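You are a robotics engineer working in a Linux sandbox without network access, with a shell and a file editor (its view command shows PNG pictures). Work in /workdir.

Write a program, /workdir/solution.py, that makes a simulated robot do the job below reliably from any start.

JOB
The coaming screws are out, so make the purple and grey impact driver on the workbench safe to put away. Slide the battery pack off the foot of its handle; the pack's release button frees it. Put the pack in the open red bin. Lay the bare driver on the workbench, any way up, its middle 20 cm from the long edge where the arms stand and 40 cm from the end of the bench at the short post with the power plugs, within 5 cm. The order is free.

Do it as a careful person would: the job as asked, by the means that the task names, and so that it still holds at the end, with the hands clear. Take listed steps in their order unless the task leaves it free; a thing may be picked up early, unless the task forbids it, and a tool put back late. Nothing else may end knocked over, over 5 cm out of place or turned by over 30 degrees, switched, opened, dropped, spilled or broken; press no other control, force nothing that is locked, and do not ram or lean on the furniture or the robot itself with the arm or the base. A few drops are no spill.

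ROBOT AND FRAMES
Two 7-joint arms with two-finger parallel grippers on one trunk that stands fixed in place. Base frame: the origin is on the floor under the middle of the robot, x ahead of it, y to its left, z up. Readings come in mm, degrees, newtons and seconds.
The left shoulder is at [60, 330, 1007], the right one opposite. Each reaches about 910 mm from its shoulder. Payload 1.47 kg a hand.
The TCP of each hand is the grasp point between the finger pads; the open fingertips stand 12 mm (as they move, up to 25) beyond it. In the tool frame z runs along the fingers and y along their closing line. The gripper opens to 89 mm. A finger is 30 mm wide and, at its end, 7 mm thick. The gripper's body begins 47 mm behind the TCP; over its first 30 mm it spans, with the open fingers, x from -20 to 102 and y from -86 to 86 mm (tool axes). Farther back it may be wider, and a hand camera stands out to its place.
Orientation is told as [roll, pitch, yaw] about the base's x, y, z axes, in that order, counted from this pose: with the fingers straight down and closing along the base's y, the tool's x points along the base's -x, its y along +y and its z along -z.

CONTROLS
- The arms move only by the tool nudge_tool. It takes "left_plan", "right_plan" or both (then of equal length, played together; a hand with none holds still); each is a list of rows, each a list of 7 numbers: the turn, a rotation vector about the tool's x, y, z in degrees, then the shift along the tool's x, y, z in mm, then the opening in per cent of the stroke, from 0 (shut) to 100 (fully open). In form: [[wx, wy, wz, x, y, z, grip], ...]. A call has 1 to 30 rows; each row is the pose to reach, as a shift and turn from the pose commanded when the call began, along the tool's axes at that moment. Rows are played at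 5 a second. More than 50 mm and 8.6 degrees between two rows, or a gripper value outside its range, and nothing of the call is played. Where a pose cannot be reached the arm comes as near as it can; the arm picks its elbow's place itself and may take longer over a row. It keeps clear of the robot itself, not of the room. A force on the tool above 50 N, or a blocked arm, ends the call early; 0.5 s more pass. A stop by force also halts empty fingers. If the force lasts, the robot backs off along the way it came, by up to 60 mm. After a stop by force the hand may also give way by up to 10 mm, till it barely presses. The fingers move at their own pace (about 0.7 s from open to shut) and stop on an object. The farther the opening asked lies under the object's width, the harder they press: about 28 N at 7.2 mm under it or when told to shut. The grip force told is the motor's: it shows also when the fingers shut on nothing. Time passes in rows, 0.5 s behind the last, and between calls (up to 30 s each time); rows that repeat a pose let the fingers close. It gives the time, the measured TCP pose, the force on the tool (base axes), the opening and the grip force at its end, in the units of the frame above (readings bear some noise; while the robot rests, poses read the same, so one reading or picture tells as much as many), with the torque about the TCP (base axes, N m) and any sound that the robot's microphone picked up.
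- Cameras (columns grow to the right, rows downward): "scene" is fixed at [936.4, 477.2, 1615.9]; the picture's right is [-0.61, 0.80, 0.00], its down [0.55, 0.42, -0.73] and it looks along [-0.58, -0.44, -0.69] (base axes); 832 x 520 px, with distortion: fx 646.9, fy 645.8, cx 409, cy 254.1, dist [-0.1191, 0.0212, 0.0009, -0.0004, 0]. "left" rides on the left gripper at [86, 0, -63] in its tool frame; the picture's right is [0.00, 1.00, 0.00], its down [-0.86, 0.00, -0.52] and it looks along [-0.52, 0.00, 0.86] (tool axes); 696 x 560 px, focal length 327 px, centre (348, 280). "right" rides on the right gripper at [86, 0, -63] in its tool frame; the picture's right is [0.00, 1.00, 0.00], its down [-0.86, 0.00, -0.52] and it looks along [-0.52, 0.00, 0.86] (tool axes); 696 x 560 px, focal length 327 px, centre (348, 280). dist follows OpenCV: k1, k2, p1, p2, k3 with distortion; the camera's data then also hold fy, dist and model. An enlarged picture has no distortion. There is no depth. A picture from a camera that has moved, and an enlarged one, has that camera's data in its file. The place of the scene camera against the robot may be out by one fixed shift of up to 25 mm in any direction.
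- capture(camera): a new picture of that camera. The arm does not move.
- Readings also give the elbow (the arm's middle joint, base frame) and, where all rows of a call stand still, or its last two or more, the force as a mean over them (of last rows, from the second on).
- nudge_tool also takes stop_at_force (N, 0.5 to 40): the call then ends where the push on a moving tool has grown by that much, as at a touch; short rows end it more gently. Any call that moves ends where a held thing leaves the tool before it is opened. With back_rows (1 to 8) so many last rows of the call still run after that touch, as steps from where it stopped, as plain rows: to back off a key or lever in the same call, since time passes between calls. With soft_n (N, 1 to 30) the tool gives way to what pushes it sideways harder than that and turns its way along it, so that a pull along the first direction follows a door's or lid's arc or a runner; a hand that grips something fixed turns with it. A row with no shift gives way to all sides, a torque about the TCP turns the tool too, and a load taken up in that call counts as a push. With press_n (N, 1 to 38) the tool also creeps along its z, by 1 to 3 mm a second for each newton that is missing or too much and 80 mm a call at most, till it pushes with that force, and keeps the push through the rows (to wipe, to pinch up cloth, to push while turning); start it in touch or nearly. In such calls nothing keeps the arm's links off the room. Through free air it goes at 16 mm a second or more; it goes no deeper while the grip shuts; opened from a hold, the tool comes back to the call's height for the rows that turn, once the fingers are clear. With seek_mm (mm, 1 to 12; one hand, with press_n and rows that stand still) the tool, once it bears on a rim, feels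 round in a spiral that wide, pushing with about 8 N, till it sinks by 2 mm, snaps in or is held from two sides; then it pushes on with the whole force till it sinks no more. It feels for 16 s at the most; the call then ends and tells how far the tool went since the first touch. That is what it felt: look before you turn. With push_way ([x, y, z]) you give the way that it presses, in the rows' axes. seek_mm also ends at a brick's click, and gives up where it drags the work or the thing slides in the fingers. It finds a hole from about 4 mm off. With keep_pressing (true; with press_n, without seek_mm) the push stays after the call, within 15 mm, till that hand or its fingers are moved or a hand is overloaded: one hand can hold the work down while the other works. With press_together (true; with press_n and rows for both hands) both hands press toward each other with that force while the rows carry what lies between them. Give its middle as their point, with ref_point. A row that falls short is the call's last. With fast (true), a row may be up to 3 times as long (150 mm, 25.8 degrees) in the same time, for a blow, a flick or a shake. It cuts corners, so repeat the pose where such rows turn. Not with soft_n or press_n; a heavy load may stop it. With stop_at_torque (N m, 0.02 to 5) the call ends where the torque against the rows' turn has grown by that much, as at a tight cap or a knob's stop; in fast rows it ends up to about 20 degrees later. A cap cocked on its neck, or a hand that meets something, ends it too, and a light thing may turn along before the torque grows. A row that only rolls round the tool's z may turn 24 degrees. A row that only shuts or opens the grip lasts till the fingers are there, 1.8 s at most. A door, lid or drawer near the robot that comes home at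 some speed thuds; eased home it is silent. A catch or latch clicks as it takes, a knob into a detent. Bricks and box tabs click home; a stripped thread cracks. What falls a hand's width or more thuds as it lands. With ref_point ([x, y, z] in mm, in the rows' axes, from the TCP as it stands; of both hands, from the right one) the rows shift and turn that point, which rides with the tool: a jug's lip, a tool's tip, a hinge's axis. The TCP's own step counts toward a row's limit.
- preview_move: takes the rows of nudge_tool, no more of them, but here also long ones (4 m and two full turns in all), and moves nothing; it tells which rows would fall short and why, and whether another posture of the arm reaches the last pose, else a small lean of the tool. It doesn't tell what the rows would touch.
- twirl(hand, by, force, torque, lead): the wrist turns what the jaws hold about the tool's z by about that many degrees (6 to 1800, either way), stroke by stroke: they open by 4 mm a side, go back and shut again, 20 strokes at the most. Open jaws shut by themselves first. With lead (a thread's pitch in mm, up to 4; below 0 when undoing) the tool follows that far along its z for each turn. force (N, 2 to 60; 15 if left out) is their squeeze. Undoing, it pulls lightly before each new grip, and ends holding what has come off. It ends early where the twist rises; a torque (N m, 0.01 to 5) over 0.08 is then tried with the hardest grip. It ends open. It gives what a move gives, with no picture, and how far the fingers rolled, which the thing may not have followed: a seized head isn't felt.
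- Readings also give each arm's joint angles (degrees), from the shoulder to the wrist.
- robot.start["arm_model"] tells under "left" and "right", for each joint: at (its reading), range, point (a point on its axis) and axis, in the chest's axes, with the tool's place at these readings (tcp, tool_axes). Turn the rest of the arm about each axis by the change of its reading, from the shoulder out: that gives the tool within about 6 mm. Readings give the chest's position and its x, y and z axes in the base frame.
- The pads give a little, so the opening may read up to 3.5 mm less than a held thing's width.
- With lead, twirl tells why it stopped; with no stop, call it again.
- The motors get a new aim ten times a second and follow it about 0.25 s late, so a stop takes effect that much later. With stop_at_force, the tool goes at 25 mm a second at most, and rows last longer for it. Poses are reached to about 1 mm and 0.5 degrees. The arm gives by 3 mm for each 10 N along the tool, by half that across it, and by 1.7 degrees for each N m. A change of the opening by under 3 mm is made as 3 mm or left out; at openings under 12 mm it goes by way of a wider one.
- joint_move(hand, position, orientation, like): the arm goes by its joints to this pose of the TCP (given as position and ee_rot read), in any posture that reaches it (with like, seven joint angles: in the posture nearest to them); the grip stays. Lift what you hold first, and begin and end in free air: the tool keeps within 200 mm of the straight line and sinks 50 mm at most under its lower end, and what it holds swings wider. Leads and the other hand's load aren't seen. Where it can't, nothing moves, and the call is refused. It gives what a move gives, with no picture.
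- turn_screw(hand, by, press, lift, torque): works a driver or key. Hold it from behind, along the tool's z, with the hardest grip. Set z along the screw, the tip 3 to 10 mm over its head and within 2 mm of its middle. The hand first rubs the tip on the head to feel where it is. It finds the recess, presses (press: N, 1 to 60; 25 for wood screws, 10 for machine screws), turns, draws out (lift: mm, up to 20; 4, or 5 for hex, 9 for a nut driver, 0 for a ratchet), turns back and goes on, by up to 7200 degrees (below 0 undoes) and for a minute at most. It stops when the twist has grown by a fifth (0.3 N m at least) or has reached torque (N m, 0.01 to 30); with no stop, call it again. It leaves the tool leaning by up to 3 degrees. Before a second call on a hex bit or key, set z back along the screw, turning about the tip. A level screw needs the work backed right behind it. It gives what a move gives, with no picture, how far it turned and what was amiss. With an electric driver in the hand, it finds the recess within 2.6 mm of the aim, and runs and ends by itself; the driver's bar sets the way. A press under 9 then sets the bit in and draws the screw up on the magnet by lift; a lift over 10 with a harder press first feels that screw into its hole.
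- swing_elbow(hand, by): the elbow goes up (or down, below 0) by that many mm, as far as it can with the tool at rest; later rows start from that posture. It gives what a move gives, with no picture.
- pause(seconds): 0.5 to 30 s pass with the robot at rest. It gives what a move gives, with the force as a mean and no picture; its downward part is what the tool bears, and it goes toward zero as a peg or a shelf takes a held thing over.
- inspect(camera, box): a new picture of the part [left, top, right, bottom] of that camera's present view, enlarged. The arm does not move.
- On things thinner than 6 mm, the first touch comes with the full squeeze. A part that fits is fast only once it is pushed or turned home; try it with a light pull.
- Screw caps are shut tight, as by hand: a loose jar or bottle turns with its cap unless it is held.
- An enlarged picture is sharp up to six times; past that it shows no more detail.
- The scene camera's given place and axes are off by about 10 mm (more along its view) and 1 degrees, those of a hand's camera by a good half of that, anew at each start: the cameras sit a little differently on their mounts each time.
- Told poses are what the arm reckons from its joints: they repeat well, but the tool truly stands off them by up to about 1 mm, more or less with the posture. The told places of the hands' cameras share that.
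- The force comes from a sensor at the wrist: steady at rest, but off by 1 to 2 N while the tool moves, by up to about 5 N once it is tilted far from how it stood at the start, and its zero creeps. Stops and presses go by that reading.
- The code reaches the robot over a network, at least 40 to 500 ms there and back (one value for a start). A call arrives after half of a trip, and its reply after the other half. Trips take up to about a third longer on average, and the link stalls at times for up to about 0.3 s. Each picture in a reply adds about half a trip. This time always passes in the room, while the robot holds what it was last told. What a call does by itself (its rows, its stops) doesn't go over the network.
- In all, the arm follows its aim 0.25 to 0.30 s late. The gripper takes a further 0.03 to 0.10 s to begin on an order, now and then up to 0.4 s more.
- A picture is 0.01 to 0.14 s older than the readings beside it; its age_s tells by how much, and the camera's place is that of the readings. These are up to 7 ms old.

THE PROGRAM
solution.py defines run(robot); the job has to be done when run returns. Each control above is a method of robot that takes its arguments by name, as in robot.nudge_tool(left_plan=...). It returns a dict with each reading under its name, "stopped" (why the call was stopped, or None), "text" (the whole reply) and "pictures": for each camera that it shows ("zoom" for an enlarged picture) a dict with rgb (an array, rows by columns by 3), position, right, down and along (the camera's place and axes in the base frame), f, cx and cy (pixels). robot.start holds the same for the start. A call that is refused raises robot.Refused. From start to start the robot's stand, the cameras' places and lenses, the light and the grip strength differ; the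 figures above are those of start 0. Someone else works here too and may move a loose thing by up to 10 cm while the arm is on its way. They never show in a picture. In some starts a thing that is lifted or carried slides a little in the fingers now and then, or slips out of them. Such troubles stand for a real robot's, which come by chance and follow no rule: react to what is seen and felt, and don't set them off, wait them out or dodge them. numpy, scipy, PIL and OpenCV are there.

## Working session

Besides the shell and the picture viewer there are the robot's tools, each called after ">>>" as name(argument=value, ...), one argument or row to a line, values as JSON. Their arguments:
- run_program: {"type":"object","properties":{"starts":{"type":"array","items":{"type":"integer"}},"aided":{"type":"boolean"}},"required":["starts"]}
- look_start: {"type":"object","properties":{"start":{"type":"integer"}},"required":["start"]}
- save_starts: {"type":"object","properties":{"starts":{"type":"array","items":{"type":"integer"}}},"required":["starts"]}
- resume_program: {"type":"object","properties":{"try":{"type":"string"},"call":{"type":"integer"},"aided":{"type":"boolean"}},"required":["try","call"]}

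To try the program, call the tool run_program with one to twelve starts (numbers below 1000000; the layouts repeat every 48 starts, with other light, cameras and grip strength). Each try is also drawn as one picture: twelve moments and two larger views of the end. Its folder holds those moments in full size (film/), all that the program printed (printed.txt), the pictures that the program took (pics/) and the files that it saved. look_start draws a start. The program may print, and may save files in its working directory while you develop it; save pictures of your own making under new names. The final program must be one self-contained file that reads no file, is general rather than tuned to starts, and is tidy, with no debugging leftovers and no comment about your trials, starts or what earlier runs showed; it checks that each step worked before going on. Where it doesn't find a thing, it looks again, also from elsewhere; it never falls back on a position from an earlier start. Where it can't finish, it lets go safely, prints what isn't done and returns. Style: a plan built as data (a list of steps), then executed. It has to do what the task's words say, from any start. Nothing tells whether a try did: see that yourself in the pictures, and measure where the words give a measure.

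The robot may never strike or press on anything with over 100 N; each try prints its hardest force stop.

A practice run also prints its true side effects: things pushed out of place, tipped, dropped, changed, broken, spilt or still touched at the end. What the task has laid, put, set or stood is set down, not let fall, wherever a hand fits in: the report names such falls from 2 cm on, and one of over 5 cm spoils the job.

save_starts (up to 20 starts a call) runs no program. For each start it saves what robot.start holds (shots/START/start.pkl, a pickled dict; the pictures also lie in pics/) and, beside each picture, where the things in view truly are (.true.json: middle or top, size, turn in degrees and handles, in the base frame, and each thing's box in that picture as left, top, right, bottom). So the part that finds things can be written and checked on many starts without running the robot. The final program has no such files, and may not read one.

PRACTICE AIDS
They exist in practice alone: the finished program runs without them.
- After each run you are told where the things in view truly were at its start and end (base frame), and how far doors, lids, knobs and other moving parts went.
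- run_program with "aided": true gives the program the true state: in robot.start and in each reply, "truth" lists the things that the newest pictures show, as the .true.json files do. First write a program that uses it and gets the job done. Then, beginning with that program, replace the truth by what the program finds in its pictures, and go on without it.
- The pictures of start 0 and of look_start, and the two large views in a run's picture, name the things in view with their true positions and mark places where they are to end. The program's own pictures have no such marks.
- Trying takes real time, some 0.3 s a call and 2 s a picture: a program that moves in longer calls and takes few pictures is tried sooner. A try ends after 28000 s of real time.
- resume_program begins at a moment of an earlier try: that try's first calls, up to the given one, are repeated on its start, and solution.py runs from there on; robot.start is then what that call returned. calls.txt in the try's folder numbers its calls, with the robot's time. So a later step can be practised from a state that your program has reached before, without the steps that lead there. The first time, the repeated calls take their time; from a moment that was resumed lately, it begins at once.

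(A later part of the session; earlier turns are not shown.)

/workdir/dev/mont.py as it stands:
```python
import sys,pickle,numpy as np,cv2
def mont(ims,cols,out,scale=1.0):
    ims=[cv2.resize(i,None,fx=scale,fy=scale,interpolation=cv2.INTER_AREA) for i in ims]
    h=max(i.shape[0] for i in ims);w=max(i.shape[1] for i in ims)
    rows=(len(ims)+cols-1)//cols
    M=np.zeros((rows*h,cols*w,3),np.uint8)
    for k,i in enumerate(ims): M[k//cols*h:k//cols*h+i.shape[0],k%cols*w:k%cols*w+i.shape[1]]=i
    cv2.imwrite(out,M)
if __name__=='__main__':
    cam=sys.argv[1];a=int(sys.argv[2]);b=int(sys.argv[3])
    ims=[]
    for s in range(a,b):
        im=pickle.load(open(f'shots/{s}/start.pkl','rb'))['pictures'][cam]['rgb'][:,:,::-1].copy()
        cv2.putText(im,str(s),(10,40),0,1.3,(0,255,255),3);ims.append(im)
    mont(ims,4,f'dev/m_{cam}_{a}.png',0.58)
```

```bash
cd /workdir; grep -ho '{"name": "impact driver pack release button[^}]*}' shots/*/pics/*.true.json; grep -l 'release button' shots/*/pics/*.true.json; cat > dev/cams.py <<'E'
import pickle,numpy as np
from scipy.spatial.transform import Rotation as Ro
np.set_printoptions(precision=3,suppress=True,linewidth=200)
R0=np.diag([-1.,1,-1])
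for s in range(0,48):
    d=pickle.load(open(f'shots/{s}/start.pkl','rb'))
    out=[]
    for h in ['left','right']:
        R=Ro.from_euler('xyz',d[h+'_ee_rot'],degrees=True).as_matrix()@R0
        p=d['pictures'][h]
        out+= [np.round(R.T@(p['position']-d[h+'_position']),1),R.T@p['along'],p['f'],p['cx'],p['cy']]
    print(s,*out,d['pictures']['scene']['position'],d['pictures']['scene']['f'])
E
python3 dev/cams.py
```

```text
{"name": "impact driver pack release button", "centre": [659.0, -11.0, 838.0], "moves": "slides", "axis": [-0.72, -0.69, 0.0], "now": -0.0, "shut_open": [0.0, 4.0]}
{"name": "impact driver pack release button", "centre": [659.0, -11.0, 838.0], "moves": "slides", "axis": [-0.72, -0.69, 0.0], "now": -0.0, "shut_open": [0.0, 4.0]}
{"name": "impact driver pack release button", "centre": [659.0, -11.0, 838.0], "moves": "slides", "axis": [-0.72, -0.69, 0.0], "now": -0.0, "shut_open": [0.0, 4.0], "box": [236, 342, 248, 361]}
{"name": "impact driver pack release button", "centre": [659.0, -11.0, 838.0], "moves": "slides", "axis": [-0.72, -0.69, 0.0], "now": -0.0, "shut_open": [0.0, 4.0]}
{"name": "impact driver pack release button", "centre": [659.0, -11.0, 838.0], "moves": "slides", "axis": [-0.72, -0.69, 0.0], "now": -0.0, "shut_open": [0.0, 4.0]}
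{"name": "impact driver pack release button", "centre": [659.0, -11.0, 838.0], "moves": "slides", "axis": [-0.72, -0.69, 0.0], "now": -0.0, "shut_open": [0.0, 4.0], "box": [240, 350, 252, 370]}
shots/11/pics/000_left.true.json
shots/11/pics/000_right.true.json
shots/11/pics/000_scene.true.json
shots/31/pics/000_left.true.json
shots/31/pics/000_right.true.json
shots/31/pics/000_scene.true.json
0 [ 85.9   0.8 -63.5] [-0.518  0.002  0.855] 327.0 348.0 280.0 [ 86.4   1.5 -63.4] [-0.517  0.001  0.856] 327.0 348.0 280.0 [ 936.4  477.2 1615.9] 646.9
1 [ 84.7  -0.9 -62.3] [-0.518 -0.001  0.855] 327.0 348.0 280.0 [ 84.8  -0.7 -63.5] [-0.518  0.001  0.856] 327.0 348.0 280.0 [ 987.9  196.7 1641.4] 646.9
2 [ 85.9   1.1 -63.4] [-0.517 -0.     0.856] 327.0 348.0 280.0 [ 86.2   1.4 -63.6] [-0.518 -0.     0.856] 327.0 348.0 280.0 [1088.5  451.9 1380. ] 646.9
3 [ 86.1   1.3 -63.7] [-0.518 -0.002  0.855] 327.0 348.0 280.0 [ 86.6   1.8 -63.6] [-0.518 -0.002  0.856] 327.0 348.0 280.0 [ 935.3  562.9 1544.8] 641.7
4 [ 86.1   0.7 -63.2] [-0.518 -0.001  0.855] 327.0 348.0 280.0 [ 86.5   0.9 -63.1] [-0.519 -0.002  0.855] 327.0 348.0 280.0 [ 926.1 -394.2 1523.8] 615.1
5 [ 86.6   0.8 -63.3] [-0.518 -0.001  0.856] 327.0 348.0 280.0 [ 87.3   1.  -63.4] [-0.518 -0.001  0.855] 327.0 348.0 280.0 [ 909.2 -492.3 1407.2] 577.7
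6 [ 85.   -0.2 -63.2] [-0.516 -0.001  0.856] 327.0 348.0 280.0 [ 84.6  -0.2 -63.6] [-0.516 -0.002  0.856] 327.0 348.0 280.0 [1129.6  243.8 1470.2] 646.9
7 [ 87.4  -0.5 -63.3] [-0.517 -0.     0.856] 327.0 348.0 280.0 [ 87.8  -0.9 -63.6] [-0.516 -0.001  0.856] 327.0 348.0 280.0 [1011.4  108.8 1658.4] 591.5
8 [ 84.9   0.7 -63.8] [-0.516 -0.001  0.857] 327.0 348.0 280.0 [ 84.9   1.  -63.5] [-0.517 -0.001  0.856] 327.0 348.0 280.0 [1013.2 -257.  1606.5] 565.7
9 [ 87.2  -0.2 -63.5] [-0.519 -0.     0.855] 327.0 348.0 280.0 [ 87.   -1.  -63.6] [-0.518  0.     0.855] 327.0 348.0 280.0 [ 558.9 -409.7 1650. ] 569.6
10 [ 86.3   1.1 -63.3] [-0.517  0.     0.856] 327.0 348.0 280.0 [ 86.5   1.3 -63. ] [-0.517  0.     0.856] 327.0 348.0 280.0 [1081.4  194.5 1606.8] 646.9
11 [ 85.2  -0.9 -63.3] [-0.517  0.001  0.856] 327.0 348.0 280.0 [ 85.   -0.9 -63.6] [-0.518  0.002  0.855] 327.0 348.0 280.0 [ 824.2  692.6 1415. ] 646.9
12 [ 86.3   0.8 -63.6] [-0.517  0.001  0.856] 327.0 348.0 280.0 [ 86.2   1.3 -63.4] [-0.517 -0.001  0.856] 327.0 348.0 280.0 [ 938.   504.7 1515.6] 646.9
13 [ 86.3  -1.2 -63.6] [-0.518  0.001  0.855] 327.0 348.0 280.0 [ 86.2  -1.1 -63.2] [-0.518  0.001  0.855] 327.0 348.0 280.0 [1100.9  339.3 1567.7] 627.1
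14 [ 87.1  -0.5 -63.5] [-0.518  0.001  0.855] 327.0 348.0 280.0 [ 87.4  -0.6 -63.3] [-0.518  0.     0.856] 327.0 348.0 280.0 [1016.3 -405.8 1456. ] 570.7
15 [ 87.5   0.1 -63.6] [-0.518  0.001  0.856] 327.0 348.0 280.0 [ 87.7  -0.1 -63.4] [-0.517 -0.     0.856] 327.0 348.0 280.0 [ 806.7 -363.2 1620.5] 544.5
16 [ 86.7   0.7 -63.2] [-0.516  0.001  0.857] 327.0 348.0 280.0 [ 87.    1.  -63.7] [-0.516  0.     0.857] 327.0 348.0 280.0 [ 849.6  671.3 1430. ] 646.9
17 [ 85.1   0.2 -63.5] [-0.516 -0.001  0.857] 327.0 348.0 280.0 [ 84.9   0.8 -63.5] [-0.515 -0.001  0.857] 327.0 348.0 280.0 [ 748.4 -443.4 1612.7] 538.0
18 [ 86.8  -0.7 -63.7] [-0.518 -0.001  0.856] 327.0 348.0 280.0 [ 86.5  -1.6 -63.4] [-0.518 -0.002  0.856] 327.0 348.0 280.0 [1072.7  337.7 1588.5] 632.6
19 [ 86.7   0.6 -63.3] [-0.518 -0.001  0.856] 327.0 348.0 280.0 [ 87.1   0.8 -63.4] [-0.517 -0.001  0.856] 327.0 348.0 280.0 [1130.1 -147.1 1511.7] 574.4
20 [ 85.    0.2 -63.5] [-0.517  0.001  0.856] 327.0 348.0 280.0 [ 85.    0.5 -63.6] [-0.517  0.     0.856] 327.0 348.0 280.0 [ 553.5 -420.1 1615.4] 563.0
21 [ 85.5   0.8 -63.3] [-0.516  0.001  0.856] 327.0 348.0 280.0 [ 85.7   1.6 -63.5] [-0.517  0.     0.856] 327.0 348.0 280.0 [ 977.5  486.3 1489.2] 646.9
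22 [ 87.7   0.9 -62.1] [-0.516 -0.002  0.857] 327.0 348.0 280.0 [ 85.9   1.  -63.2] [-0.516 -0.001  0.857] 327.0 348.0 280.0 [1049.9  202.5 1577.8] 646.9
23 [ 86.3  -1.3 -63.5] [-0.517  0.     0.856] 327.0 348.0 280.0 [ 86.   -1.6 -63.6] [-0.516  0.     0.856] 327.0 348.0 280.0 [ 543.6 -458.4 1614. ] 600.6
24 [ 86.7   0.4 -63.4] [-0.516  0.001  0.857] 327.0 348.0 280.0 [ 87.    0.1 -63.4] [-0.517  0.001  0.856] 327.0 348.0 280.0 [1326.5  165.4 1856.9] 646.9
25 [ 85.3   0.5 -63.4] [-0.515  0.     0.857] 327.0 348.0 280.0 [ 85.2   0.7 -63.3] [-0.516  0.     0.857] 327.0 348.0 280.0 [ 922.  -288.  1622.3] 610.1
26 [ 86.2   0.9 -63.4] [-0.515  0.001  0.857] 327.0 348.0 280.0 [ 86.3   1.3 -63.3] [-0.514 -0.     0.858] 327.0 348.0 280.0 [ 863.4  619.5 1485.4] 646.9
27 [ 86.    0.5 -63.6] [-0.517 -0.002  0.856] 327.0 348.0 280.0 [ 86.    1.3 -63.2] [-0.518 -0.002  0.856] 327.0 348.0 280.0 [ 847.9  625.7 1449.9] 584.2
28 [ 85.   -0.5 -63.5] [-0.517 -0.     0.856] 327.0 348.0 280.0 [ 84.5   0.  -63.4] [-0.516  0.001  0.857] 327.0 348.0 280.0 [ 998.9  529.7 1536. ] 636.4
29 [ 87.2   1.  -63.6] [-0.517  0.     0.856] 327.0 348.0 280.0 [ 87.9   1.3 -63.3] [-0.517 -0.     0.856] 327.0 348.0 280.0 [ 961.   399.4 1625.6] 646.9
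30 [ 85.   -0.6 -63.6] [-0.517 -0.     0.856] 327.0 348.0 280.0 [ 84.7  -0.1 -63.7] [-0.516 -0.001  0.857] 327.0 348.0 280.0 [ 943.2  519.3 1598.8] 646.9
31 [ 86.7  -1.3 -63.5] [-0.516  0.001  0.857] 327.0 348.0 280.0 [ 86.5  -1.5 -63.5] [-0.517 -0.001  0.856] 327.0 348.0 280.0 [ 788.9  684.3 1449.8] 646.9
32 [ 85.3  -0.6 -63.3] [-0.517  0.     0.856] 327.0 348.0 280.0 [ 85.3  -0.2 -63.4] [-0.517 -0.     0.856] 327.0 348.0 280.0 [ 866.8  505.6 1564.3] 596.7
33 [ 85.3  -0.7 -63.3] [-0.518 -0.     0.856] 327.0 348.0 280.0 [ 85.   -1.  -63.4] [-0.518  0.001  0.856] 327.0 348.0 280.0 [1191.1 -173.  1425.7] 614.3
34 [ 86.9  -0.5 -63.1] [-0.517  0.001  0.856] 327.0 348.0 280.0 [ 86.9  -0.9 -63.2] [-0.517  0.001  0.856] 327.0 348.0 280.0 [1203.   727.7 1696.5] 646.9
35 [ 87.4  -0.2 -63.2] [-0.518 -0.     0.855] 327.0 348.0 280.0 [ 87.8  -0.6 -63.4] [-0.518 -0.     0.855] 327.0 348.0 280.0 [ 877.1  540.9 1543.2] 646.9
36 [ 85.7  -1.2 -63.4] [-0.518  0.     0.855] 327.0 348.0 280.0 [ 84.9  -1.3 -63.4] [-0.518 -0.     0.856] 327.0 348.0 280.0 [1068.4  465.  1412. ] 646.9
37 [ 85.2   0.3 -63.6] [-0.518 -0.     0.856] 327.0 348.0 280.0 [ 85.3   1.3 -63.8] [-0.517 -0.001  0.856] 327.0 348.0 280.0 [ 980.6 -318.9 1560.2] 544.9
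38 [ 85.3  -0.9 -63.3] [-0.516 -0.     0.857] 327.0 348.0 280.0 [ 85.1  -0.8 -63.4] [-0.516 -0.     0.857] 327.0 348.0 280.0 [1025.7 -396.9 1448.1] 597.5
39 [ 87.1   0.9 -63.5] [-0.516  0.001  0.857] 327.0 348.0 280.0 [ 87.8   0.8 -63.2] [-0.516  0.     0.856] 327.0 348.0 280.0 [1012.   487.5 1455.6] 646.9
40 [ 85.4  -0.5 -63.2] [-0.517 -0.001  0.856] 327.0 348.0 280.0 [ 84.9  -0.1 -63.3] [-0.517 -0.001  0.856] 327.0 348.0 280.0 [1077.8  541.3 1426.5] 646.9
41 [ 86.4   0.8 -63.3] [-0.517  0.     0.856] 327.0 348.0 280.0 [ 86.4   1.3 -63.3] [-0.516 -0.     0.856] 327.0 348.0 280.0 [ 867.1  427.4 1658.2] 635.9
42 [ 86.2  -1.2 -63.7] [-0.516  0.001  0.856] 327.0 348.0 280.0 [ 85.5  -1.5 -63.5] [-0.516  0.     0.856] 327.0 348.0 280.0 [ 660.1  596.3 1622.8] 493.1
43 [ 85.5  -0.9 -63.5] [-0.518  0.001  0.856] 327.0 348.0 280.0 [ 85.2  -0.6 -63.4] [-0.518 -0.001  0.856] 327.0 348.0 280.0 [1036.3  104.5 1648.1] 646.9
44 [ 86.9   0.6 -63.4] [-0.516  0.001  0.857] 327.0 348.0 280.0 [ 87.2   0.6 -63.2] [-0.516  0.     0.857] 327.0 348.0 280.0 [1027.5   97.1 1685.1] 585.5
45 [ 86.    0.9 -63.5] [-0.517 -0.001  0.856] 327.0 348.0 280.0 [ 86.3   1.5 -63.2] [-0.517 -0.001  0.856] 327.0 348.0 280.0 [ 937.9  475.7 1598.9] 640.3
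46 [ 87.4  -0.5 -63.6] [-0.517  0.001  0.856] 327.0 348.0 280.0 [ 87.6  -0.4 -63.6] [-0.517  0.002  0.856] 327.0 348.0 280.0 [ 971.2 -407.3 1500.1] 566.7
47 [ 87.2  -0.6 -63.5] [-0.518 -0.     0.856] 327.0 348.0 280.0 [ 87.5  -1.  -63.5] [-0.517  0.001  0.856] 327.0 348.0 280.0 [1067.   338.6 1568.4] 646.9
```

>>> look_start(
  start=11,
)

```text
clock: 0.0
left_position: [360.1, 153.4, 1223.5]
left_ee_rot: [0.0, 0.0, 0.0]
left_wrist_force: [0.0, 0.0, 0.0]
left_torque: [0.0, 0.0, 0.0]
left_finger_gap: 88.9
left_grip_force: 0.1
left_joint angles: [68.3, -20.0, -26.7, 91.1, -9.2, 106.8, -139.7]
left_elbow: [60.9, 391.0, 1297.8]
right_position: [372.2, -121.4, 1166.4]
right_ee_rot: [0.0, 0.1, 0.0]
right_wrist_force: [0.0, 0.0, 0.0]
right_torque: [0.0, 0.0, 0.0]
right_finger_gap: 88.9
right_grip_force: 0.3
right_joint angles: [55.3, -17.6, -16.8, 101.0, -5.0, 95.9, -141.3]
right_elbow: [49.0, -372.1, 1301.0]
chest position: [-0.0, -0.0, 1006.9]
chest axes: [[1.0, 0.0, 0.0], [0.0, 1.0, 0.0], [0.0, 0.0, 1.0]]
pictures: runs/005_start11/pics/000_scene.png, runs/005_start11/pics/000_right.png, runs/005_start11/pics/000_left.png
```

View /workdir/runs/005_start11/pics/000_scene.png

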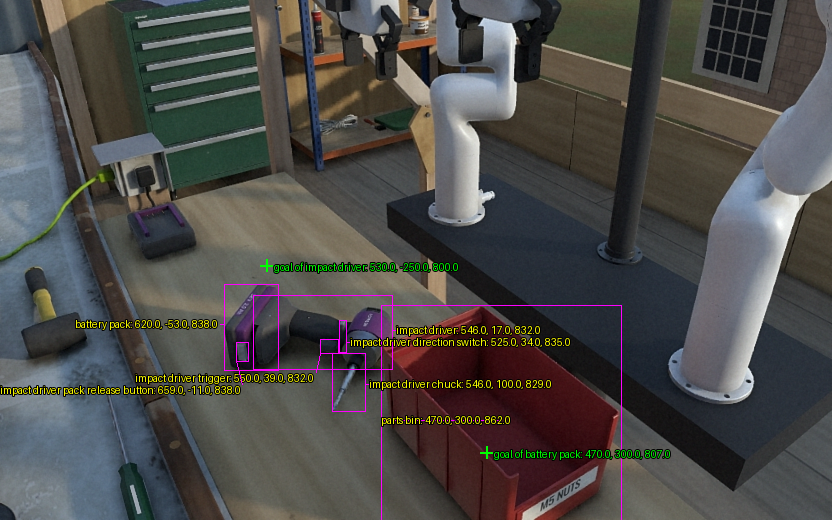

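```bash
cd /workdir; cat > dev/base.py <<'E'
import math
import numpy as np
import cv2
from scipy.spatial.transform import Rotation

np.set_printoptions(precision=2, suppress=True, linewidth=200)
DOWN = np.diag([-1.0, 1.0, -1.0])
UP = np.array([0.0, 0.0, 1.0])
STROKE = 89.0

def unit(v):
    v = np.asarray(v, float)
    return v / np.linalg.norm(v)

def rot(axis, deg):
    return Rotation.from_rotvec(unit(axis) * math.radians(deg)).as_matrix()

def frame(z, x):
    z = unit(z)
    x = np.asarray(x, float)
    x = unit(x - z * (x @ z))
    return np.column_stack([x, np.cross(z, x), z])

def euler(R):
    return Rotation.from_matrix(R @ DOWN).as_euler('xyz', degrees=True)

class Bot:
    def __init__(self, robot):
        self.robot = robot
        self.last = robot.start
        self.grip = {h: min(100, robot.start[h + '_finger_gap'] / STROKE * 100) for h in ('left', 'right')}
        self.truth = {}
        self.take(robot.start)
    def take(self, r):
        if 'left_position' in r:
            self.last = r
        t = r.get('truth')
        if t:
            for x in (t['things'] if isinstance(t, dict) else t):
                self.truth[x['name']] = x
        return r
    def pose(self, h):
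        return np.array(self.last[h + '_position'], float), Rotation.from_euler('xyz', self.last[h + '_ee_rot'], degrees=True).as_matrix() @ DOWN
    def rows(self, h, p, R, n, grip):
        p0, R0 = self.pose(h)
        w = Rotation.from_matrix(R0.T @ R).as_rotvec(degrees=True)
        d = R0.T @ (np.asarray(p, float) - p0)
        return [[*map(float, w * k / n), *map(float, d * k / n), float(grip)] for k in range(1, n + 1)]
    def move(self, h, p=None, R=None, grip=None, step=35, turn=7.5, hold=0, **kw):
        if grip is not None:
            self.grip[h] = grip
        p0, R0 = self.pose(h)
        p = p0 if p is None else np.asarray(p, float)
        R = R0 if R is None else R
        while True:
            p0, R0 = self.pose(h)
            ang = np.degrees(Rotation.from_matrix(R0.T @ R).magnitude())
            n = max(1, math.ceil(max(np.linalg.norm(p - p0) / step, ang / turn)))
            rows = self.rows(h, p, R, n, self.grip[h])
            rows += [rows[-1]] * hold
            r = self.take(self.robot.nudge_tool(**{h + '_plan': rows[:30]}, **kw))
            if len(rows) <= 30 or r['stopped']:
                break
        self.say(h, p)
        return r
    def say(self, h, p=None):
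        r = self.last
        print(f"t={r['clock']:.1f}", h, 'at', r[h + '_position'], r[h + '_ee_rot'], 'err', None if p is None else np.array(r[h + '_position']) - p, 'F', r[h + '_wrist_force'], 'T', r[h + '_torque'], 'gap', r[h + '_finger_gap'], r[h + '_grip_force'], 'q', r[h + '_joint angles'], 'stop:', r['stopped'], [l for l in r['text'].split('\n') if 'sound' in l or 'heard' in l] or '')
    def jmove(self, h, p, R, like=None):
        kw = {} if like is None else {'like': [float(x) for x in like]}
        r = self.take(self.robot.joint_move(hand=h, position=[float(x) for x in p], orientation=[float(x) for x in euler(R)], **kw))
        self.say(h, p)
        return r
    def look(self, cam):
        r = self.take(self.robot.capture(camera=cam))
        return r['pictures'][cam]
    def zoom(self, cam, box):
        r = self.take(self.robot.inspect(camera=cam, box=[int(b) for b in box]))
        return r['pictures']['zoom']

CAM_AT = np.array([86.0, 0, -63])
CAM_R = np.array([[0, 1.0, 0], [-0.856, 0, -0.517], [-0.517, 0, 0.856]]).T

def view_pose(target, along, up, dist):
    """Tool pose whose camera looks along `along` at target; `up` is the picture's up."""
    a = unit(along); d = -np.asarray(up, float); d = unit(d - a * (a @ d))
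    Rc = np.column_stack([np.cross(d, a), d, a])
    R = Rotation.from_matrix(Rc @ CAM_R.T).as_matrix()
    return np.asarray(target) - a * dist - R @ CAM_AT, R

def project(pic, P):
    d = np.asarray(P, float) - pic['position']
    z = d @ pic['along']
    x, y = d @ pic['right'] / z, d @ pic['down'] / z
    if 'dist' in pic:
        k1, k2, p1, p2, k3 = pic['dist']
        r2 = x * x + y * y
        g = 1 + k1 * r2 + k2 * r2 ** 2 + k3 * r2 ** 3
        x, y = x * g + 2 * p1 * x * y + p2 * (r2 + 2 * x * x), y * g + p1 * (r2 + 2 * y * y) + 2 * p2 * x * y
    return np.stack([pic['cx'] + pic['f'] * x, pic['cy'] + pic.get('fy', pic['f']) * y], -1)
E
cat > dev/kin.py <<'E'
import numpy as np,pickle,sys
from scipy.spatial.transform import Rotation
sys.path.insert(0,'/workdir/dev')
from base import *
d0=pickle.load(open('/workdir/shots/0/start.pkl','rb'))
M=d0['arm_model'];CH=np.array(d0['chest position'])
def fk(h,q,pts=False):
    m=M[h];R=np.eye(3);t=np.zeros(3);ax=[];pp=[]
    for i in range(7):
        a=unit(m['axis'][i]);p=np.array(m['point'][i])
        ax.append(R@a);pp.append(R@p+t+CH)
        Ri=rot(a,q[i]-m['at'][i])
        t=R@(p-Ri@p)+t;R=R@Ri
    P=R@np.array(m['tcp'])+t+CH;T=R@np.array(m['tool_axes']).T
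    return (P,T,np.array(ax),np.array(pp)) if pts else (P,T)
def ik(h,p,R,q,it=100):
    q=np.array(q,float);rg=np.array(M[h]['range'])
    for _ in range(it):
        P,T,ax,pp=fk(h,q,True)
        e=np.r_[p-P,200*Rotation.from_matrix(R@T.T).as_rotvec()]
        if np.linalg.norm(e)<0.05:break
        J=np.r_[np.cross(ax,P-pp).T,200*ax.T]
        dq=np.degrees(J.T@np.linalg.solve(J@J.T+100*np.eye(6),e))
        dq*=min(1,10/np.abs(dq).max())
        q=np.clip(q+dq,rg[:,0]+2,rg[:,1]-2)
    return q,np.linalg.norm(e)
def follow(h,q,p,R,n=20):
    p0,R0=fk(h,q);w=Rotation.from_matrix(R0.T@R).as_rotvec()
    for k in range(1,n+1):
        q,e=ik(h,p0+(p-p0)*k/n,R0@Rotation.from_rotvec(w*k/n).as_matrix(),q)
    return q,e
if __name__=='__main__':
    for h in ['left','right']:
        for yaw in range(-170,171,34):
            q,e=follow(h,M[h]['at'],np.array([650,20,950.]),rot(UP,yaw)@DOWN)
            print(h,yaw,q,round(e,1))
E
python3 dev/kin.py
```

```text
left -170 [ 173.    -78.31  -74.05   54.11  -89.45  109.45 -173.  ] 449.8
left -136 [ 173.    -78.12  -74.39   54.06  -89.2   109.3  -173.  ] 332.2
left -102 [ 173.    -77.79  -75.01   53.89  -88.67  109.05 -173.  ] 216.0
left -68 [  -1.82   78.17  105.94   52.56  -90.06  109.7  -173.  ] 78.9
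left -34 [   6.33   50.02   43.17   55.76  -31.79   84.22 -173.  ] 0.1
left 0 [  47.83   49.12  -40.07   55.95   29.34   83.51 -164.63] 0.0
left 34 [  48.     49.23  -40.46   55.92   29.64   83.6  -130.75] 0.0
left 68 [ 48.15  49.34 -40.83  55.89  29.94  83.68 -96.85] 0.0
left 102 [ 48.29  49.46 -41.18  55.85  30.23  83.77 -62.96] 0.0
left 136 [ 48.42  49.57 -41.53  55.81  30.51  83.86 -29.06] 0.0
left 170 [ 48.55  49.68 -41.88  55.77  30.79  83.94   4.84] 0.0
right -170 [ 44.52  55.76 -36.82  41.82  29.72  88.73  10.95] 0.0
right -136 [ 44.32  55.59 -36.13  41.91  29.12  88.58 -22.89] 0.0
right -102 [ 44.1   55.44 -35.43  41.97  28.53  88.45 -56.72] 0.0
right -68 [ 43.87  55.29 -34.71  42.    27.93  88.32 -90.55] 0.0
right -34 [  43.62   55.16  -33.99   42.01   27.33   88.21 -124.37] 0.0
right 0 [  43.37   55.04  -33.25   42.01   26.72   88.11 -158.18] 0.0
right 34 [  16.23   56.25   38.88   41.61  -31.46   89.16 -173.  ] 0.5
right 68 [   9.03   75.93  101.99   39.01  -90.24  108.29 -173.  ] 89.1
right 102 [ 173.    -76.12  -78.26   48.19  -87.17  107.66 -173.  ] 261.0
right 136 [ 173.    -76.64  -77.14   48.38  -88.15  108.08 -173.  ] 369.3
right 170 [ 173.    -76.93  -76.52   48.41  -88.64  108.36 -173.  ] 482.8
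```

```bash
cd /workdir; cat > dev/e1.py <<'E'
def run(robot):
    b = Bot(robot)
    print(robot.start['truth'])
    P = np.array(b.truth['battery pack']['centre']); D = np.array(b.truth['impact driver']['centre'])
    u = np.array([math.cos(math.radians(44)), math.sin(math.radians(44)), 0]); v = np.cross(UP, u)
    def el(d, e): return -(unit(d) * math.cos(math.radians(e)) + UP * math.sin(math.radians(e)))
    # right: top views
    p, R = view_pose(D + 30 * u - 20 * v, -UP, [-1, 0, 0], 270); b.move('right', p, R); b.look('right')
    p, R = view_pose(P + 10 * v, -UP, -v * -1, 190); b.move('right', p, R); b.look('right'); b.zoom('right', [198, 160, 498, 400])
    p, R = view_pose(P + 10 * v, el(-u, 35), -UP, 200); b.move('right', p + [0, 0, 60], R); b.move('right', p, R); b.look('right'); b.zoom('right', [198, 160, 498, 400])
    b.move('right', p + [0, 0, 100], R)
    b.move('right', [400, -250, 1150], DOWN)
    # left: front views
    b.move('left', [550, 150, 1120], rot(UP, 110) @ DOWN)
    b.move('left', [650, 100, 1120], rot(UP, 200) @ DOWN)
    B = P + 57 * u
    for e, dist in ((65, 200), (40, 170), (25, 170)):
        p, R = view_pose(B + 10 * v, el(u, e), u - UP, dist)
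        p, R = view_pose(B + 10 * v, el(u, e), np.cross(el(u, e), v) * (1 if np.cross(el(u, e), v)[2] < 0 else -1), dist)
        print(p, R[:, 2])
        b.move('left', p, R); b.look('left'); b.zoom('left', [248, 200, 448, 360])
    print(b.truth)
E
cat dev/base.py dev/e1.py > solution.py; python3 - <<'E'
import sys; sys.path.insert(0,'dev')
from kin import *
P=np.array([620,-53,838.]);u = np.array([math.cos(math.radians(44)), math.sin(math.radians(44)), 0]); v = np.cross(UP, u)
def el(d, e): return -(unit(d) * math.cos(math.radians(e)) + UP * math.sin(math.radians(e)))
q=M['left']['at']
q,e=follow('left',q,np.array([550,150,1120.]),rot(UP,110)@DOWN);q,e=follow('left',q,np.array([650,100,1120.]),rot(UP,200)@DOWN);print(q,e)
for e, dist in ((65, 200), (40, 170), (25, 170)):
    p, R = view_pose(P+57*u + 10 * v, el(u, e), np.cross(el(u, e), v) * (1 if np.cross(el(u, e), v)[2] < 0 else -1), dist)
    q,er=follow('left',q,p,R);print(p,R[:,2],p+R@CAM_AT,q,er)
q=M['right']['at']
for p,R in [view_pose(np.array([546,17,832]) + 30 * u - 20 * v, -UP, [-1, 0, 0], 270),view_pose(P + 10 * v, -UP, v, 190),view_pose(P + 10 * v, el(-u, 35), -UP, 200)]:
    q,er=follow('right',q,p,R);print(p,R[:,2],p+R@CAM_AT,q,er)
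E
```

```text
[ 21.28  48.42   0.08  20.    -0.06 110.15  41.31] 10.48493207386673
[658.19  -2.22 947.44] [ 0.08  0.07 -0.99] [ 714.86   52.5  1019.26] [ 31.    78.81  -3.41  -1.    -2.65 106.28  73.6 ] 43.603477715480096
[674.54  13.57 915.47] [-0.23 -0.22 -0.95] [747.73  84.25 947.27] [16.27 64.98 19.62 27.34 -0.19 94.36 69.97] 10.129457188598096
[688.26  26.82 905.46] [-0.4  -0.39 -0.83] [764.89 100.82 909.85] [ 7.86 69.62 32.96 26.89 -0.09 96.65 68.78] 31.1647996214833
[ 622.52   23.45 1003.61] [-0.52  0.   -0.86] [ 581.47   23.45 1102.  ] [  20.97   58.69   20.88   26.58   -0.8   113.19 -143.03] 69.9942495645283
[641.57 -75.33 929.61] [-0.36  0.37 -0.86] [ 613.05  -45.81 1028.  ] [   5.35   54.03   18.57   46.89   12.9    94.59 -116.18] 0.00461505344177078
[570.11 -87.27 929.9 ] [ 0.29  0.28 -0.91] [ 495.2  -159.61  952.72] [ -50.33   32.3    79.15  120.53  -41.08   35.18 -173.  ] 0.044170599201467604
```

```bash
cd /workdir; cat > dev/e1.py <<'E'
def run(robot):
    b = Bot(robot)
    print(robot.start['truth'])
    P = np.array(b.truth['battery pack']['centre']); D = np.array(b.truth['impact driver']['centre'])
    u = np.array([math.cos(math.radians(44)), math.sin(math.radians(44)), 0]); v = np.cross(UP, u)
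    def el(d, e): return -(unit(d) * math.cos(math.radians(e)) + UP * math.sin(math.radians(e)))
    c = project(robot.start['pictures']['scene'], P + 15 * v)
    b.zoom('scene', [c[0] - 80, c[1] - 55, c[0] + 80, c[1] + 55])
    if robot.start['left_position'][0] < 360: return
    p, R = view_pose(P + 70 * v + 10 * u, -UP, v, 250); b.move('right', p, R); b.look('right'); b.zoom('right', [148, 120, 548, 440])
    p, R = view_pose(P + 20 * v, -UP, v, 190); b.move('right', p, R); b.look('right'); b.zoom('right', [218, 170, 478, 390])
    p, R = view_pose(P + 10 * v, el(-u, 35), -UP, 200); b.move('right', p + [0, 0, 60], R); b.move('right', p, R); b.look('right'); b.zoom('right', [238, 190, 458, 370])
    b.move('right', p + [0, 0, 100], R)
    b.move('right', [400, -250, 1150], DOWN)
    b.move('left', [550, 150, 1120], rot(UP, 110) @ DOWN)
    b.move('left', [600, 100, 1080], rot(UP, 200) @ DOWN)
    B = P + 57 * u
    for e, dist in ((40, 170),):
        p, R = view_pose(B + 25 * v, el(u, e), np.cross(el(u, e), v) * (1 if np.cross(el(u, e), v)[2] < 0 else -1), dist)
        b.move('left', p, R); b.look('left'); b.zoom('left', [218, 170, 478, 390])
    print(b.truth)
E
cat dev/base.py dev/e1.py > solution.py
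```

```text
(no output)
```

>>> run_program(
  starts=[11,0,5],
  aided=true,
)

```text
start 11: the program ran to its end; ended at 24 s after 18 calls; force stops 0; side effects: none; picture: runs/006_start11/film.png
truly, at the start (base frame, mm): impact driver middle [546.0, 17.0, 832.0], turned 44.0 degrees; battery pack middle [620.0, -53.0, 838.0], turned 44.0 degrees; parts bin middle [470.0, 300.0, 862.0], turned 180.0 degrees; staging bench top top [546.0, 30.0, 800.0], turned 90.0 degrees; impact driver direction switch middle [525.0, 34.0, 835.0], slid to -4.0 (shut -4.0, open 4.0); impact driver trigger middle [550.0, 39.0, 832.0], slid to -0.0 (shut 0.0, open 8.0); impact driver chuck middle [546.0, 100.0, 829.0], turned to -0.0 degrees (shut 0.0, open 360.0); impact driver pack release button middle [659.0, -11.0, 838.0], slid to -0.0 (shut 0.0, open 4.0)
truly, at the end (base frame, mm): impact driver middle [546.0, 17.0, 832.0], turned 44.0 degrees; battery pack middle [620.0, -53.0, 838.0], turned 44.0 degrees; parts bin middle [470.0, 300.0, 862.0], turned 180.0 degrees; staging bench top top [546.0, 30.0, 800.0], turned 90.0 degrees; impact driver pack release button middle [659.0, -11.0, 838.0], slid to -0.0 (shut 0.0, open 4.0); impact driver trigger middle [550.0, 39.0, 832.0], slid to -0.0 (shut 0.0, open 8.0); impact driver direction switch middle [525.0, 34.0, 835.0], slid to -4.0 (shut -4.0, open 4.0); impact driver chuck middle [546.0, 100.0, 829.0], turned to -0.0 degrees (shut 0.0, open 360.0); long screwdriver middle [845.0, 69.0, 813.0], turned -92.0 degrees; aft toe rail middle [788.0, 343.0, 819.0], turned 90.0 degrees; forward toe rail middle [788.0, -302.0, 819.0], turned 90.0 degrees; rubber mallet middle [895.0, -340.0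, 825.0], turned 93.0 degrees; oil pot middle [1010.0, 145.0, 828.0], turned 90.0 degrees; sanding block middle [855.0, 360.0, 815.0], turned 92.0 degrees; safety glasses middle [1009.0, -122.0, 1003.0], turned 22.0 degrees
truly, parts that move: impact driver direction switch slides from -4 (shut) to 4 (open) mm: -4 at the start, -4 to -4 on the way, -4 at the end; impact driver trigger slides from 0 (shut) to 8 (open) mm: -0 at the start, -0 to -0 on the way, -0 at the end; impact driver chuck turns from 0 (shut) to 360 (open) degrees: -0 at the start, -0 to -0 on the way, -0 at the end; impact driver pack release button slides from 0 (shut) to 4 (open) mm: -0 at the start, -0 to -0 on the way, -0 at the end
340.0, 422.0], 'yaw': 90.0}, 'impact driver direction switch': {'name': 'impact driver direction switch', 'centre': [525.0, 34.0, 835.0], 'moves': 'slides', 'axis': [0.04, -0.04, -1.0], 'now': -4.0, 'shut_open': [-4.0, 4.0]}, 'impact driver trigger': {'name': 'impact driver trigger', 'centre': [550.0, 39.0, 832.0], 'moves': 'slides', 'axis': [-0.72, -0.69, 0.0], 'now': -0.0, 'shut_open': [0.0, 8.0]}, 'impact driver chuck': {'name': 'impact driver chuck', 'centre': [546.0, 100.0, 829.0], 'moves': 'turns', 'axis': [0.72, 0.69, 0.0], 'pivot': [601.0, 154.0, 829.0], 'now': -0.0, 'shut_open': [0.0, 360.0]}, 'impact driver pack release button': {'name': 'impact driver pack release button', 'centre': [659.0, -11.0, 838.0], 'moves': 'slides', 'axis': [-0.72, -0.69, 0.0], 'now': -0.0, 'shut_open': [0.0, 4.0]}, 'long screwdriver': {'name': 'long screwdriver', 'centre': [845.0, 69.0, 813.0], 'size': [258.0, 26.0, 26.0], 'yaw': -92.0, 'tilt': 0, 'foot_top_z': [800.0, 826.0]}, 'forward toe rail': {'name': 'forward toe rail', 'centre': [788.0, -302.0, 819.0], 'size': [642.0, 32.0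, 38.0], 'yaw': 90.0, 'tilt': 0, 'foot_top_z': [800.0, 838.0]}, 'rubber mallet': {'name': 'rubber mallet', 'centre': [895.0, -340.0, 825.0], 'size': [279.0, 86.0, 50.0], 'yaw': 93.0, 'tilt': 0, 'foot_top_z': [800.0, 850.0], 'handles': [[899.0, -420.0, 815.0]]}, 'safety glasses': {'name': 'safety glasses', 'centre': [1009.0, -122.0, 1003.0], 'size': [138.0, 121.0, 44.0], 'yaw': 22.0, 'tilt': 1, 'foot_top_z': [980.0, 1026.0]}, 'aft toe rail': {'name': 'aft toe rail', 'centre': [788.0, 343.0, 819.0], 'size': [641.0, 32.0, 38.0], 'yaw': 90.0, 'tilt': 0, 'foot_top_z': [800.0, 838.0]}, 'battery charger': {'name': 'battery charger', 'centre': [660.0, -485.0, 824.0], 'size': [150.0, 100.0, 49.0], 'yaw': 90.0, 'tilt': 0, 'foot_top_z': [800.0, 849.0]}, 'oil pot': {'name': 'oil pot', 'centre': [1010.0, 145.0, 828.0], 'size': [90.0, 88.0, 55.0], 'yaw': 90.0, 'tilt': 0, 'foot_top_z': [800.0, 855.0]}, '13 mm spanner': {'name': '13 mm spanner', 'centre': [1076.0, -50.0, 985.0], 'size': [149.0, 26.0, 8.0], 'yaw': 89.0, 'tilt': 1, 'foot_top_z': [980.0, 990.0], 'handles': [[1077.0, -49.0, 985.0]]}, 'wooden wedge': {'name': 'wooden wedge', 'centre': [670.0, 390.0, 809.0], 'size': [110.0, 32.0, 18.0], 'yaw': -180.0, 'tilt': 0, 'foot_top_z': [800.0, 818.0]}, 'sanding block': {'name': 'sanding block', 'centre': [855.0, 360.0, 815.0], 'size': [110.0, 62.0, 30.0], 'yaw': 92.0, 'tilt': 0, 'foot_top_z': [800.0, 830.0]}}

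start 0: the program ran to its end; ended at 0 s after 1 calls; force stops 0; side effects: none; picture: runs/006_start0/film.png
truly, at the start (base frame, mm): impact driver middle [596.0, 67.0, 832.0], turned 44.0 degrees; battery pack middle [670.0, -3.0, 838.0], turned 44.0 degrees; parts bin middle [520.0, 350.0, 862.0], turned -180.0 degrees; staging bench top top [596.0, 80.0, 800.0], turned 90.0 degrees; impact driver direction switch middle [575.0, 85.0, 835.0], slid to -4.0 (shut -4.0, open 4.0); impact driver chuck middle [596.0, 150.0, 829.0], turned to -0.0 degrees (shut 0.0, open 360.0); impact driver trigger middle [600.0, 89.0, 832.0], slid to -0.0 (shut 0.0, open 8.0)
truly, at the end (base frame, mm): impact driver middle [596.0, 67.0, 832.0], turned 44.0 degrees; battery pack middle [670.0, -3.0, 838.0], turned 44.0 degrees; parts bin middle [520.0, 350.0, 862.0], turned -180.0 degrees; staging bench top top [596.0, 80.0, 800.0], turned 90.0 degrees; impact driver direction switch middle [575.0, 85.0, 835.0], slid to -4.0 (shut -4.0, open 4.0); impact driver chuck middle [596.0, 150.0, 829.0], turned to -0.0 degrees (shut 0.0, open 360.0); impact driver trigger middle [600.0, 89.0, 832.0], slid to -0.0 (shut 0.0, open 8.0)
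truly, parts that move: impact driver direction switch slides from -4 (shut) to 4 (open) mm: -4 at the start, -4 to -4 on the way, -4 at the end; impact driver chuck turns from 0 (shut) to 360 (open) degrees: -0 at the start, -0 to -0 on the way, -0 at the end; impact driver trigger slides from 0 (shut) to 8 (open) mm: -0 at the start, -0 to -0 on the way, -0 at the end
[{'name': 'impact driver', 'centre': [596.0, 67.0, 832.0], 'size': [114.0, 70.0, 178.0], 'yaw': 44.0, 'tilt': 87, 'foot_top_z': [793.0, 872.0]}, {'name': 'battery pack', 'centre': [670.0, -3.0, 838.0], 'size': [114.0, 76.0, 44.0], 'yaw': 44.0, 'tilt': 87, 'foot_top_z': [799.0, 877.0]}, {'name': 'parts bin', 'centre': [520.0, 350.0, 862.0], 'size': [150.0, 235.0, 125.0], 'yaw': -180.0, 'tilt': 0, 'foot_top_z': [800.0, 925.0], 'handles': [[520.0, 465.0, 865.0]]}, {'name': 'staging bench top', 'top': [596.0, 80.0, 800.0], 'size': [1340.0, 422.0], 'yaw': 90.0}, {'name': 'impact driver direction switch', 'centre': [575.0, 85.0, 835.0], 'moves': 'slides', 'axis': [0.04, -0.04, -1.0], 'now': -4.0, 'shut_open': [-4.0, 4.0]}, {'name': 'impact driver chuck', 'centre': [596.0, 150.0, 829.0], 'moves': 'turns', 'axis': [0.72, 0.69, 0.0], 'pivot': [651.0, 204.0, 829.0], 'now': -0.0, 'shut_open': [0.0, 360.0]}, {'name': 'impact driver trigger', 'centre': [600.0, 89.0, 832.0], 'moves': 'slides', 'axis': [-0.72, -0.69, 0.0], 'now': -0.0, 'shut_open': [0.0, 8.0]}]

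start 5: the program ran to its end; ended at 0 s after 1 calls; force stops 0; side effects: none; picture: runs/006_start5/film.png
truly, at the start (base frame, mm): impact driver middle [596.0, 67.0, 832.0], turned 44.0 degrees; battery pack middle [670.0, -3.0, 838.0], turned 44.0 degrees; parts bin middle [520.0, 350.0, 862.0], turned 180.0 degrees; impact driver direction switch middle [575.0, 84.0, 835.0], slid to -4.0 (shut -4.0, open 4.0)
truly, at the end (base frame, mm): impact driver middle [596.0, 67.0, 832.0], turned 44.0 degrees; battery pack middle [670.0, -3.0, 838.0], turned 44.0 degrees; parts bin middle [520.0, 350.0, 862.0], turned 180.0 degrees; impact driver direction switch middle [575.0, 84.0, 835.0], slid to -4.0 (shut -4.0, open 4.0)
truly, parts that move: impact driver direction switch slides from -4 (shut) to 4 (open) mm: -4 at the start, -4 to -4 on the way, -4 at the end
[{'name': 'impact driver', 'centre': [596.0, 67.0, 832.0], 'size': [114.0, 70.0, 178.0], 'yaw': 44.0, 'tilt': 87, 'foot_top_z': [793.0, 872.0]}, {'name': 'battery pack', 'centre': [670.0, -3.0, 838.0], 'size': [114.0, 76.0, 44.0], 'yaw': 44.0, 'tilt': 87, 'foot_top_z': [799.0, 877.0]}, {'name': 'parts bin', 'centre': [520.0, 350.0, 862.0], 'size': [150.0, 235.0, 125.0], 'yaw': 180.0, 'tilt': 0, 'foot_top_z': [800.0, 925.0], 'handles': [[520.0, 464.0, 865.0]]}, {'name': 'impact driver direction switch', 'centre': [575.0, 84.0, 835.0], 'moves': 'slides', 'axis': [0.04, -0.04, -1.0], 'now': -4.0, 'shut_open': [-4.0, 4.0]}]
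```

```bash
cd /workdir; ls runs/006_start11 runs/006_start11/pics runs/006_start0/pics; cat runs/006_start11/calls.txt; grep '^t=' runs/006_start11/printed.txt | cut -c1-260; python3 - <<'E'
import sys; sys.path.insert(0,'dev')
from mont import *
import glob
ims=[cv2.imread(glob.glob(f'runs/006_start{s}/pics/*zoom.png')[0] if s!=11 else sorted(glob.glob(f'runs/006_start{s}/pics/*zoom.png'))[0]) for s in (11,0,5)]
print([i.shape for i in ims])
mont(ims,2,'dev/m.png')
E
```

```text
runs/006_start0/pics:
000_left.json
000_left.png
000_right.json
000_right.png
000_scene.json
000_scene.png
001_zoom.json
001_zoom.png

runs/006_start11:
calls.txt
film
film.png
pics
printed.txt
solution.py

runs/006_start11/pics:
000_left.json
000_left.png
000_right.json
000_right.png
000_scene.json
000_scene.png
001_zoom.json
001_zoom.png
003_right.json
003_right.png
004_zoom.json
004_zoom.png
007_right.json
007_right.png
008_zoom.json
008_zoom.png
012_right.json
012_right.png
013_zoom.json
013_zoom.png
021_left.json
021_left.png
022_zoom.json
022_zoom.png
1 0.2 s inspect
2 3.5 s nudge_tool
3 3.5 s capture
4 3.6 s inspect
5 5.0 s nudge_tool
6 5.1 s capture
7 5.2 s inspect
8 9.7 s nudge_tool
9 10.7 s nudge_tool
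10 10.7 s capture
11 10.8 s inspect
12 12.1 s nudge_tool
13 14.3 s nudge_tool
14 17.9 s nudge_tool
15 21.3 s nudge_tool
16 23.5 s nudge_tool
17 23.6 s capture
18 23.7 s inspect
t=3.5 right at [607.2, -24.8, 991.4] [0.0, 31.3, -45.9] err [0.12 0.42 1.79] F [-1.7, -3.8, 0.4] T [0.45, -0.27, -0.32] gap 88.9 0.1 q [27.0, 48.2, -20.6, 46.9, 42.2, 103.2, -119.6] stop: None 
t=5.0 right at [634.3, -68.8, 928.5] [0.0, 31.0, -46.1] err [-0.32 -0.66 -1.11] F [-1.6, -3.9, 0.5] T [0.44, -0.26, -0.3] gap 88.9 0.2 q [25.0, 52.8, -24.3, 49.4, 43.9, 100.0, -127.2] stop: None 
t=9.7 right at [570.3, -86.9, 989.5] [-0.1, -23.9, 44.1] err [ 0.19  0.37 -0.4 ] F [0.4, -0.7, 0.9] T [0.06, 0.12, 0.07] gap 88.9 0.1 q [-56.5, 31.8, 89.3, 116.2, -36.9, 43.8, -175.3] stop: None 
t=10.7 right at [570.2, -87.1, 930.2] [-0.1, -24.0, 44.1] err [0.09 0.17 0.3 ] F [0.4, -0.8, 1.1] T [0.07, 0.13, 0.07] gap 88.9 0.1 q [-51.7, 38.7, 82.7, 119.6, -49.8, 39.4, -167.7] stop: None 
t=12.1 right at [570.5, -87.3, 1030.3] [0.2, -23.7, 43.9] err [ 0.39 -0.03  0.4 ] F [0.3, -0.4, 1.2] T [0.03, 0.09, 0.07] gap 88.9 0.1 q [-56.8, 40.1, 97.0, 110.5, -44.3, 55.3, -170.7] stop: None 
t=14.3 right at [399.8, -249.9, 1149.3] [0.1, -0.3, 0.0] err [-0.2  0.1 -0.7] F [0.3, -0.2, -0.2] T [0.03, 0.06, 0.01] gap 88.9 0.1 q [-95.3, 39.8, 136.2, 107.5, -27.0, 101.8, -137.8] stop: None 
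t=17.9 left at [550.4, 150.1, 1120.4] [0.1, 0.2, 110.0] err [0.4 0.1 0.4] F [0.2, 0.2, 0.5] T [-0.03, 0.03, 0.01] gap 88.9 0.1 q [49.2, 12.2, -34.5, 79.0, 7.1, 90.9, -54.7] stop: None 
t=21.3 left at [599.8, 100.1, 1079.3] [-0.2, 0.0, -160.1] err [-0.2  0.1 -0.7] F [0.5, -0.1, -0.1] T [0.02, 0.08, 0.01] gap 88.9 0.1 q [53.7, 30.8, -48.0, 65.7, 22.3, 92.5, 31.0] stop: None 
t=23.5 left at [662.5, 25.5, 914.5] [0.1, -18.9, -136.1] err [-1.62  1.14 -0.97] F [-0.4, 0.8, 0.0] T [-0.1, -0.07, 0.04] gap 88.9 0.0 q [26.2, 67.5, -30.3, 22.9, 44.3, 101.9, 60.9] stop: None 
[(518, 832, 3), (518, 832, 3), (518, 832, 3)]
```

View /workdir/dev/m.png

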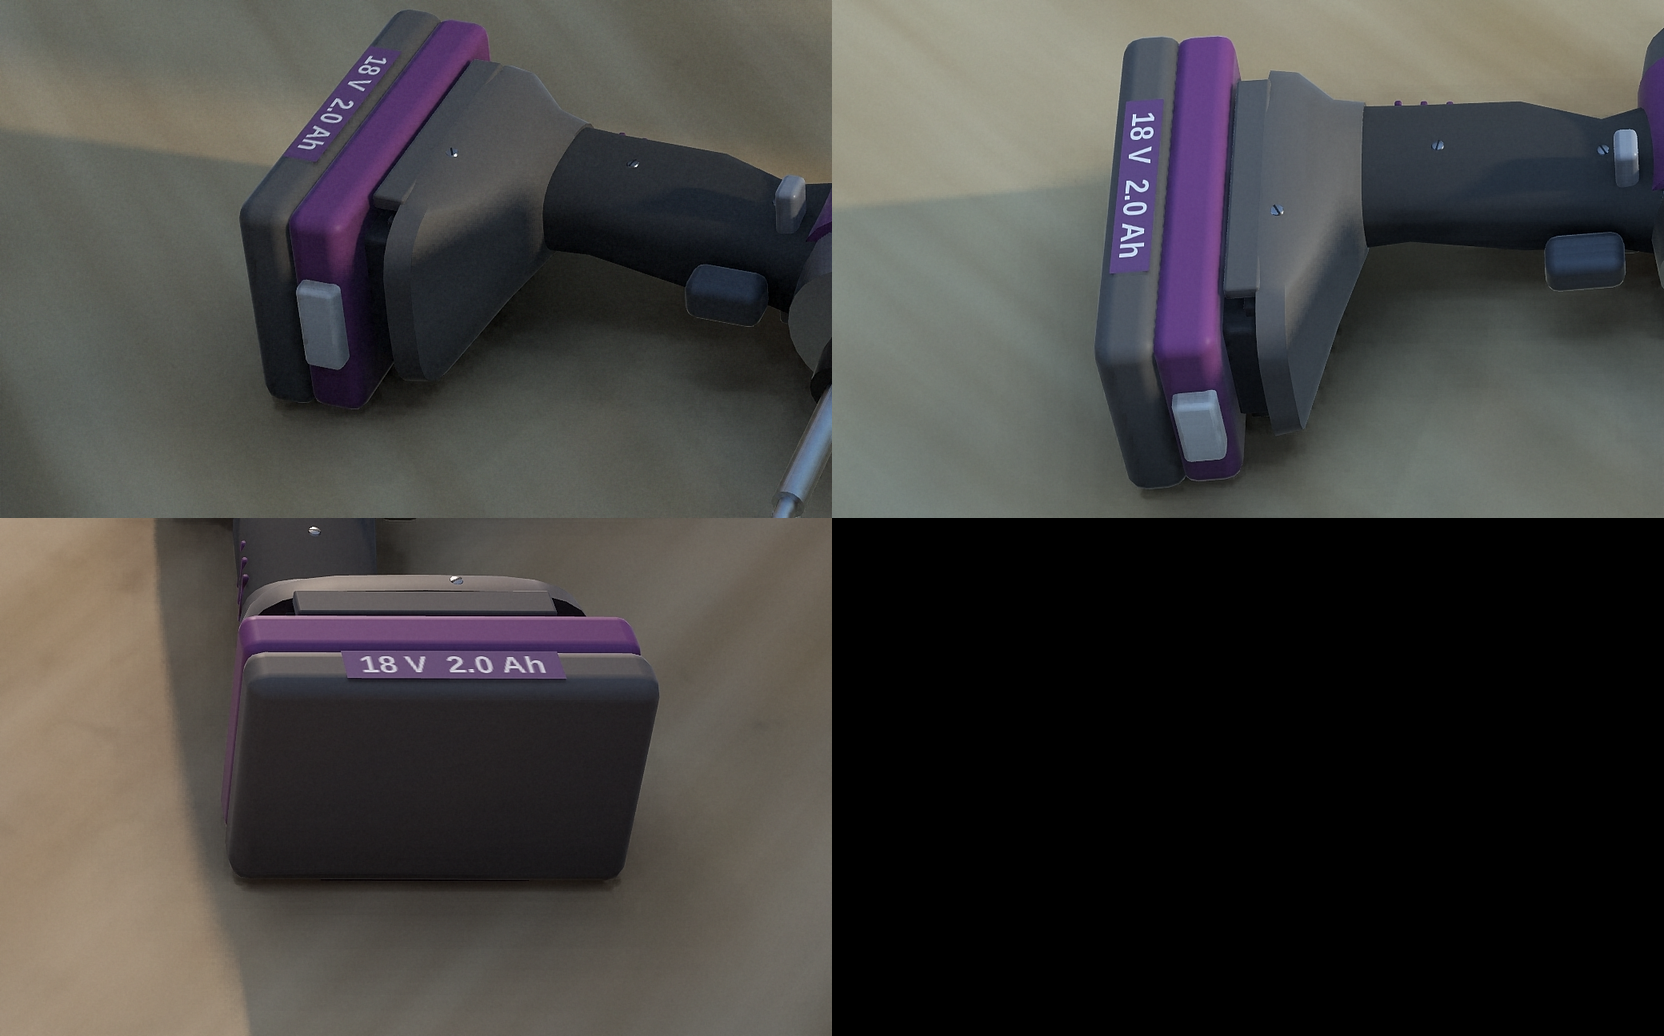

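```bash
cd /workdir; python3 - <<'E'
import sys; sys.path.insert(0,'dev')
from mont import *
import glob
ims=[cv2.imread(f'runs/006_start11/pics/{n}.png') for n in ('004_zoom','008_zoom','013_zoom','022_zoom','003_right','021_left')]
ims=[np.uint8(255*(i/255.)**0.7) for i in ims]
print([i.shape for i in ims])
mont(ims,3,'dev/m.png')
E
cat runs/006_start11/pics/008_zoom.json runs/006_start11/pics/007_right.json
```

```text
[(560, 696, 3), (560, 696, 3), (560, 696, 3), (560, 696, 3), (560, 696, 3), (560, 696, 3)]
{"position": [606.8, -39.6, 1027.6], "right": [0.7205, 0.6935, 0.0014], "down": [0.6935, -0.7205, 0.0032], "along": [0.0032, -0.0014, -1.0], "f": 832.4, "cx": 348.0, "cy": 280.0, "age_s": 0.098}{"position": [606.7, -39.8, 1027.4], "right": [0.7206, 0.6934, 0.001], "down": [0.6934, -0.7206, 0.0027], "along": [0.0026, -0.0013, -1.0], "f": 327.0, "cx": 348.0, "cy": 280.0, "age_s": 0.121}
```

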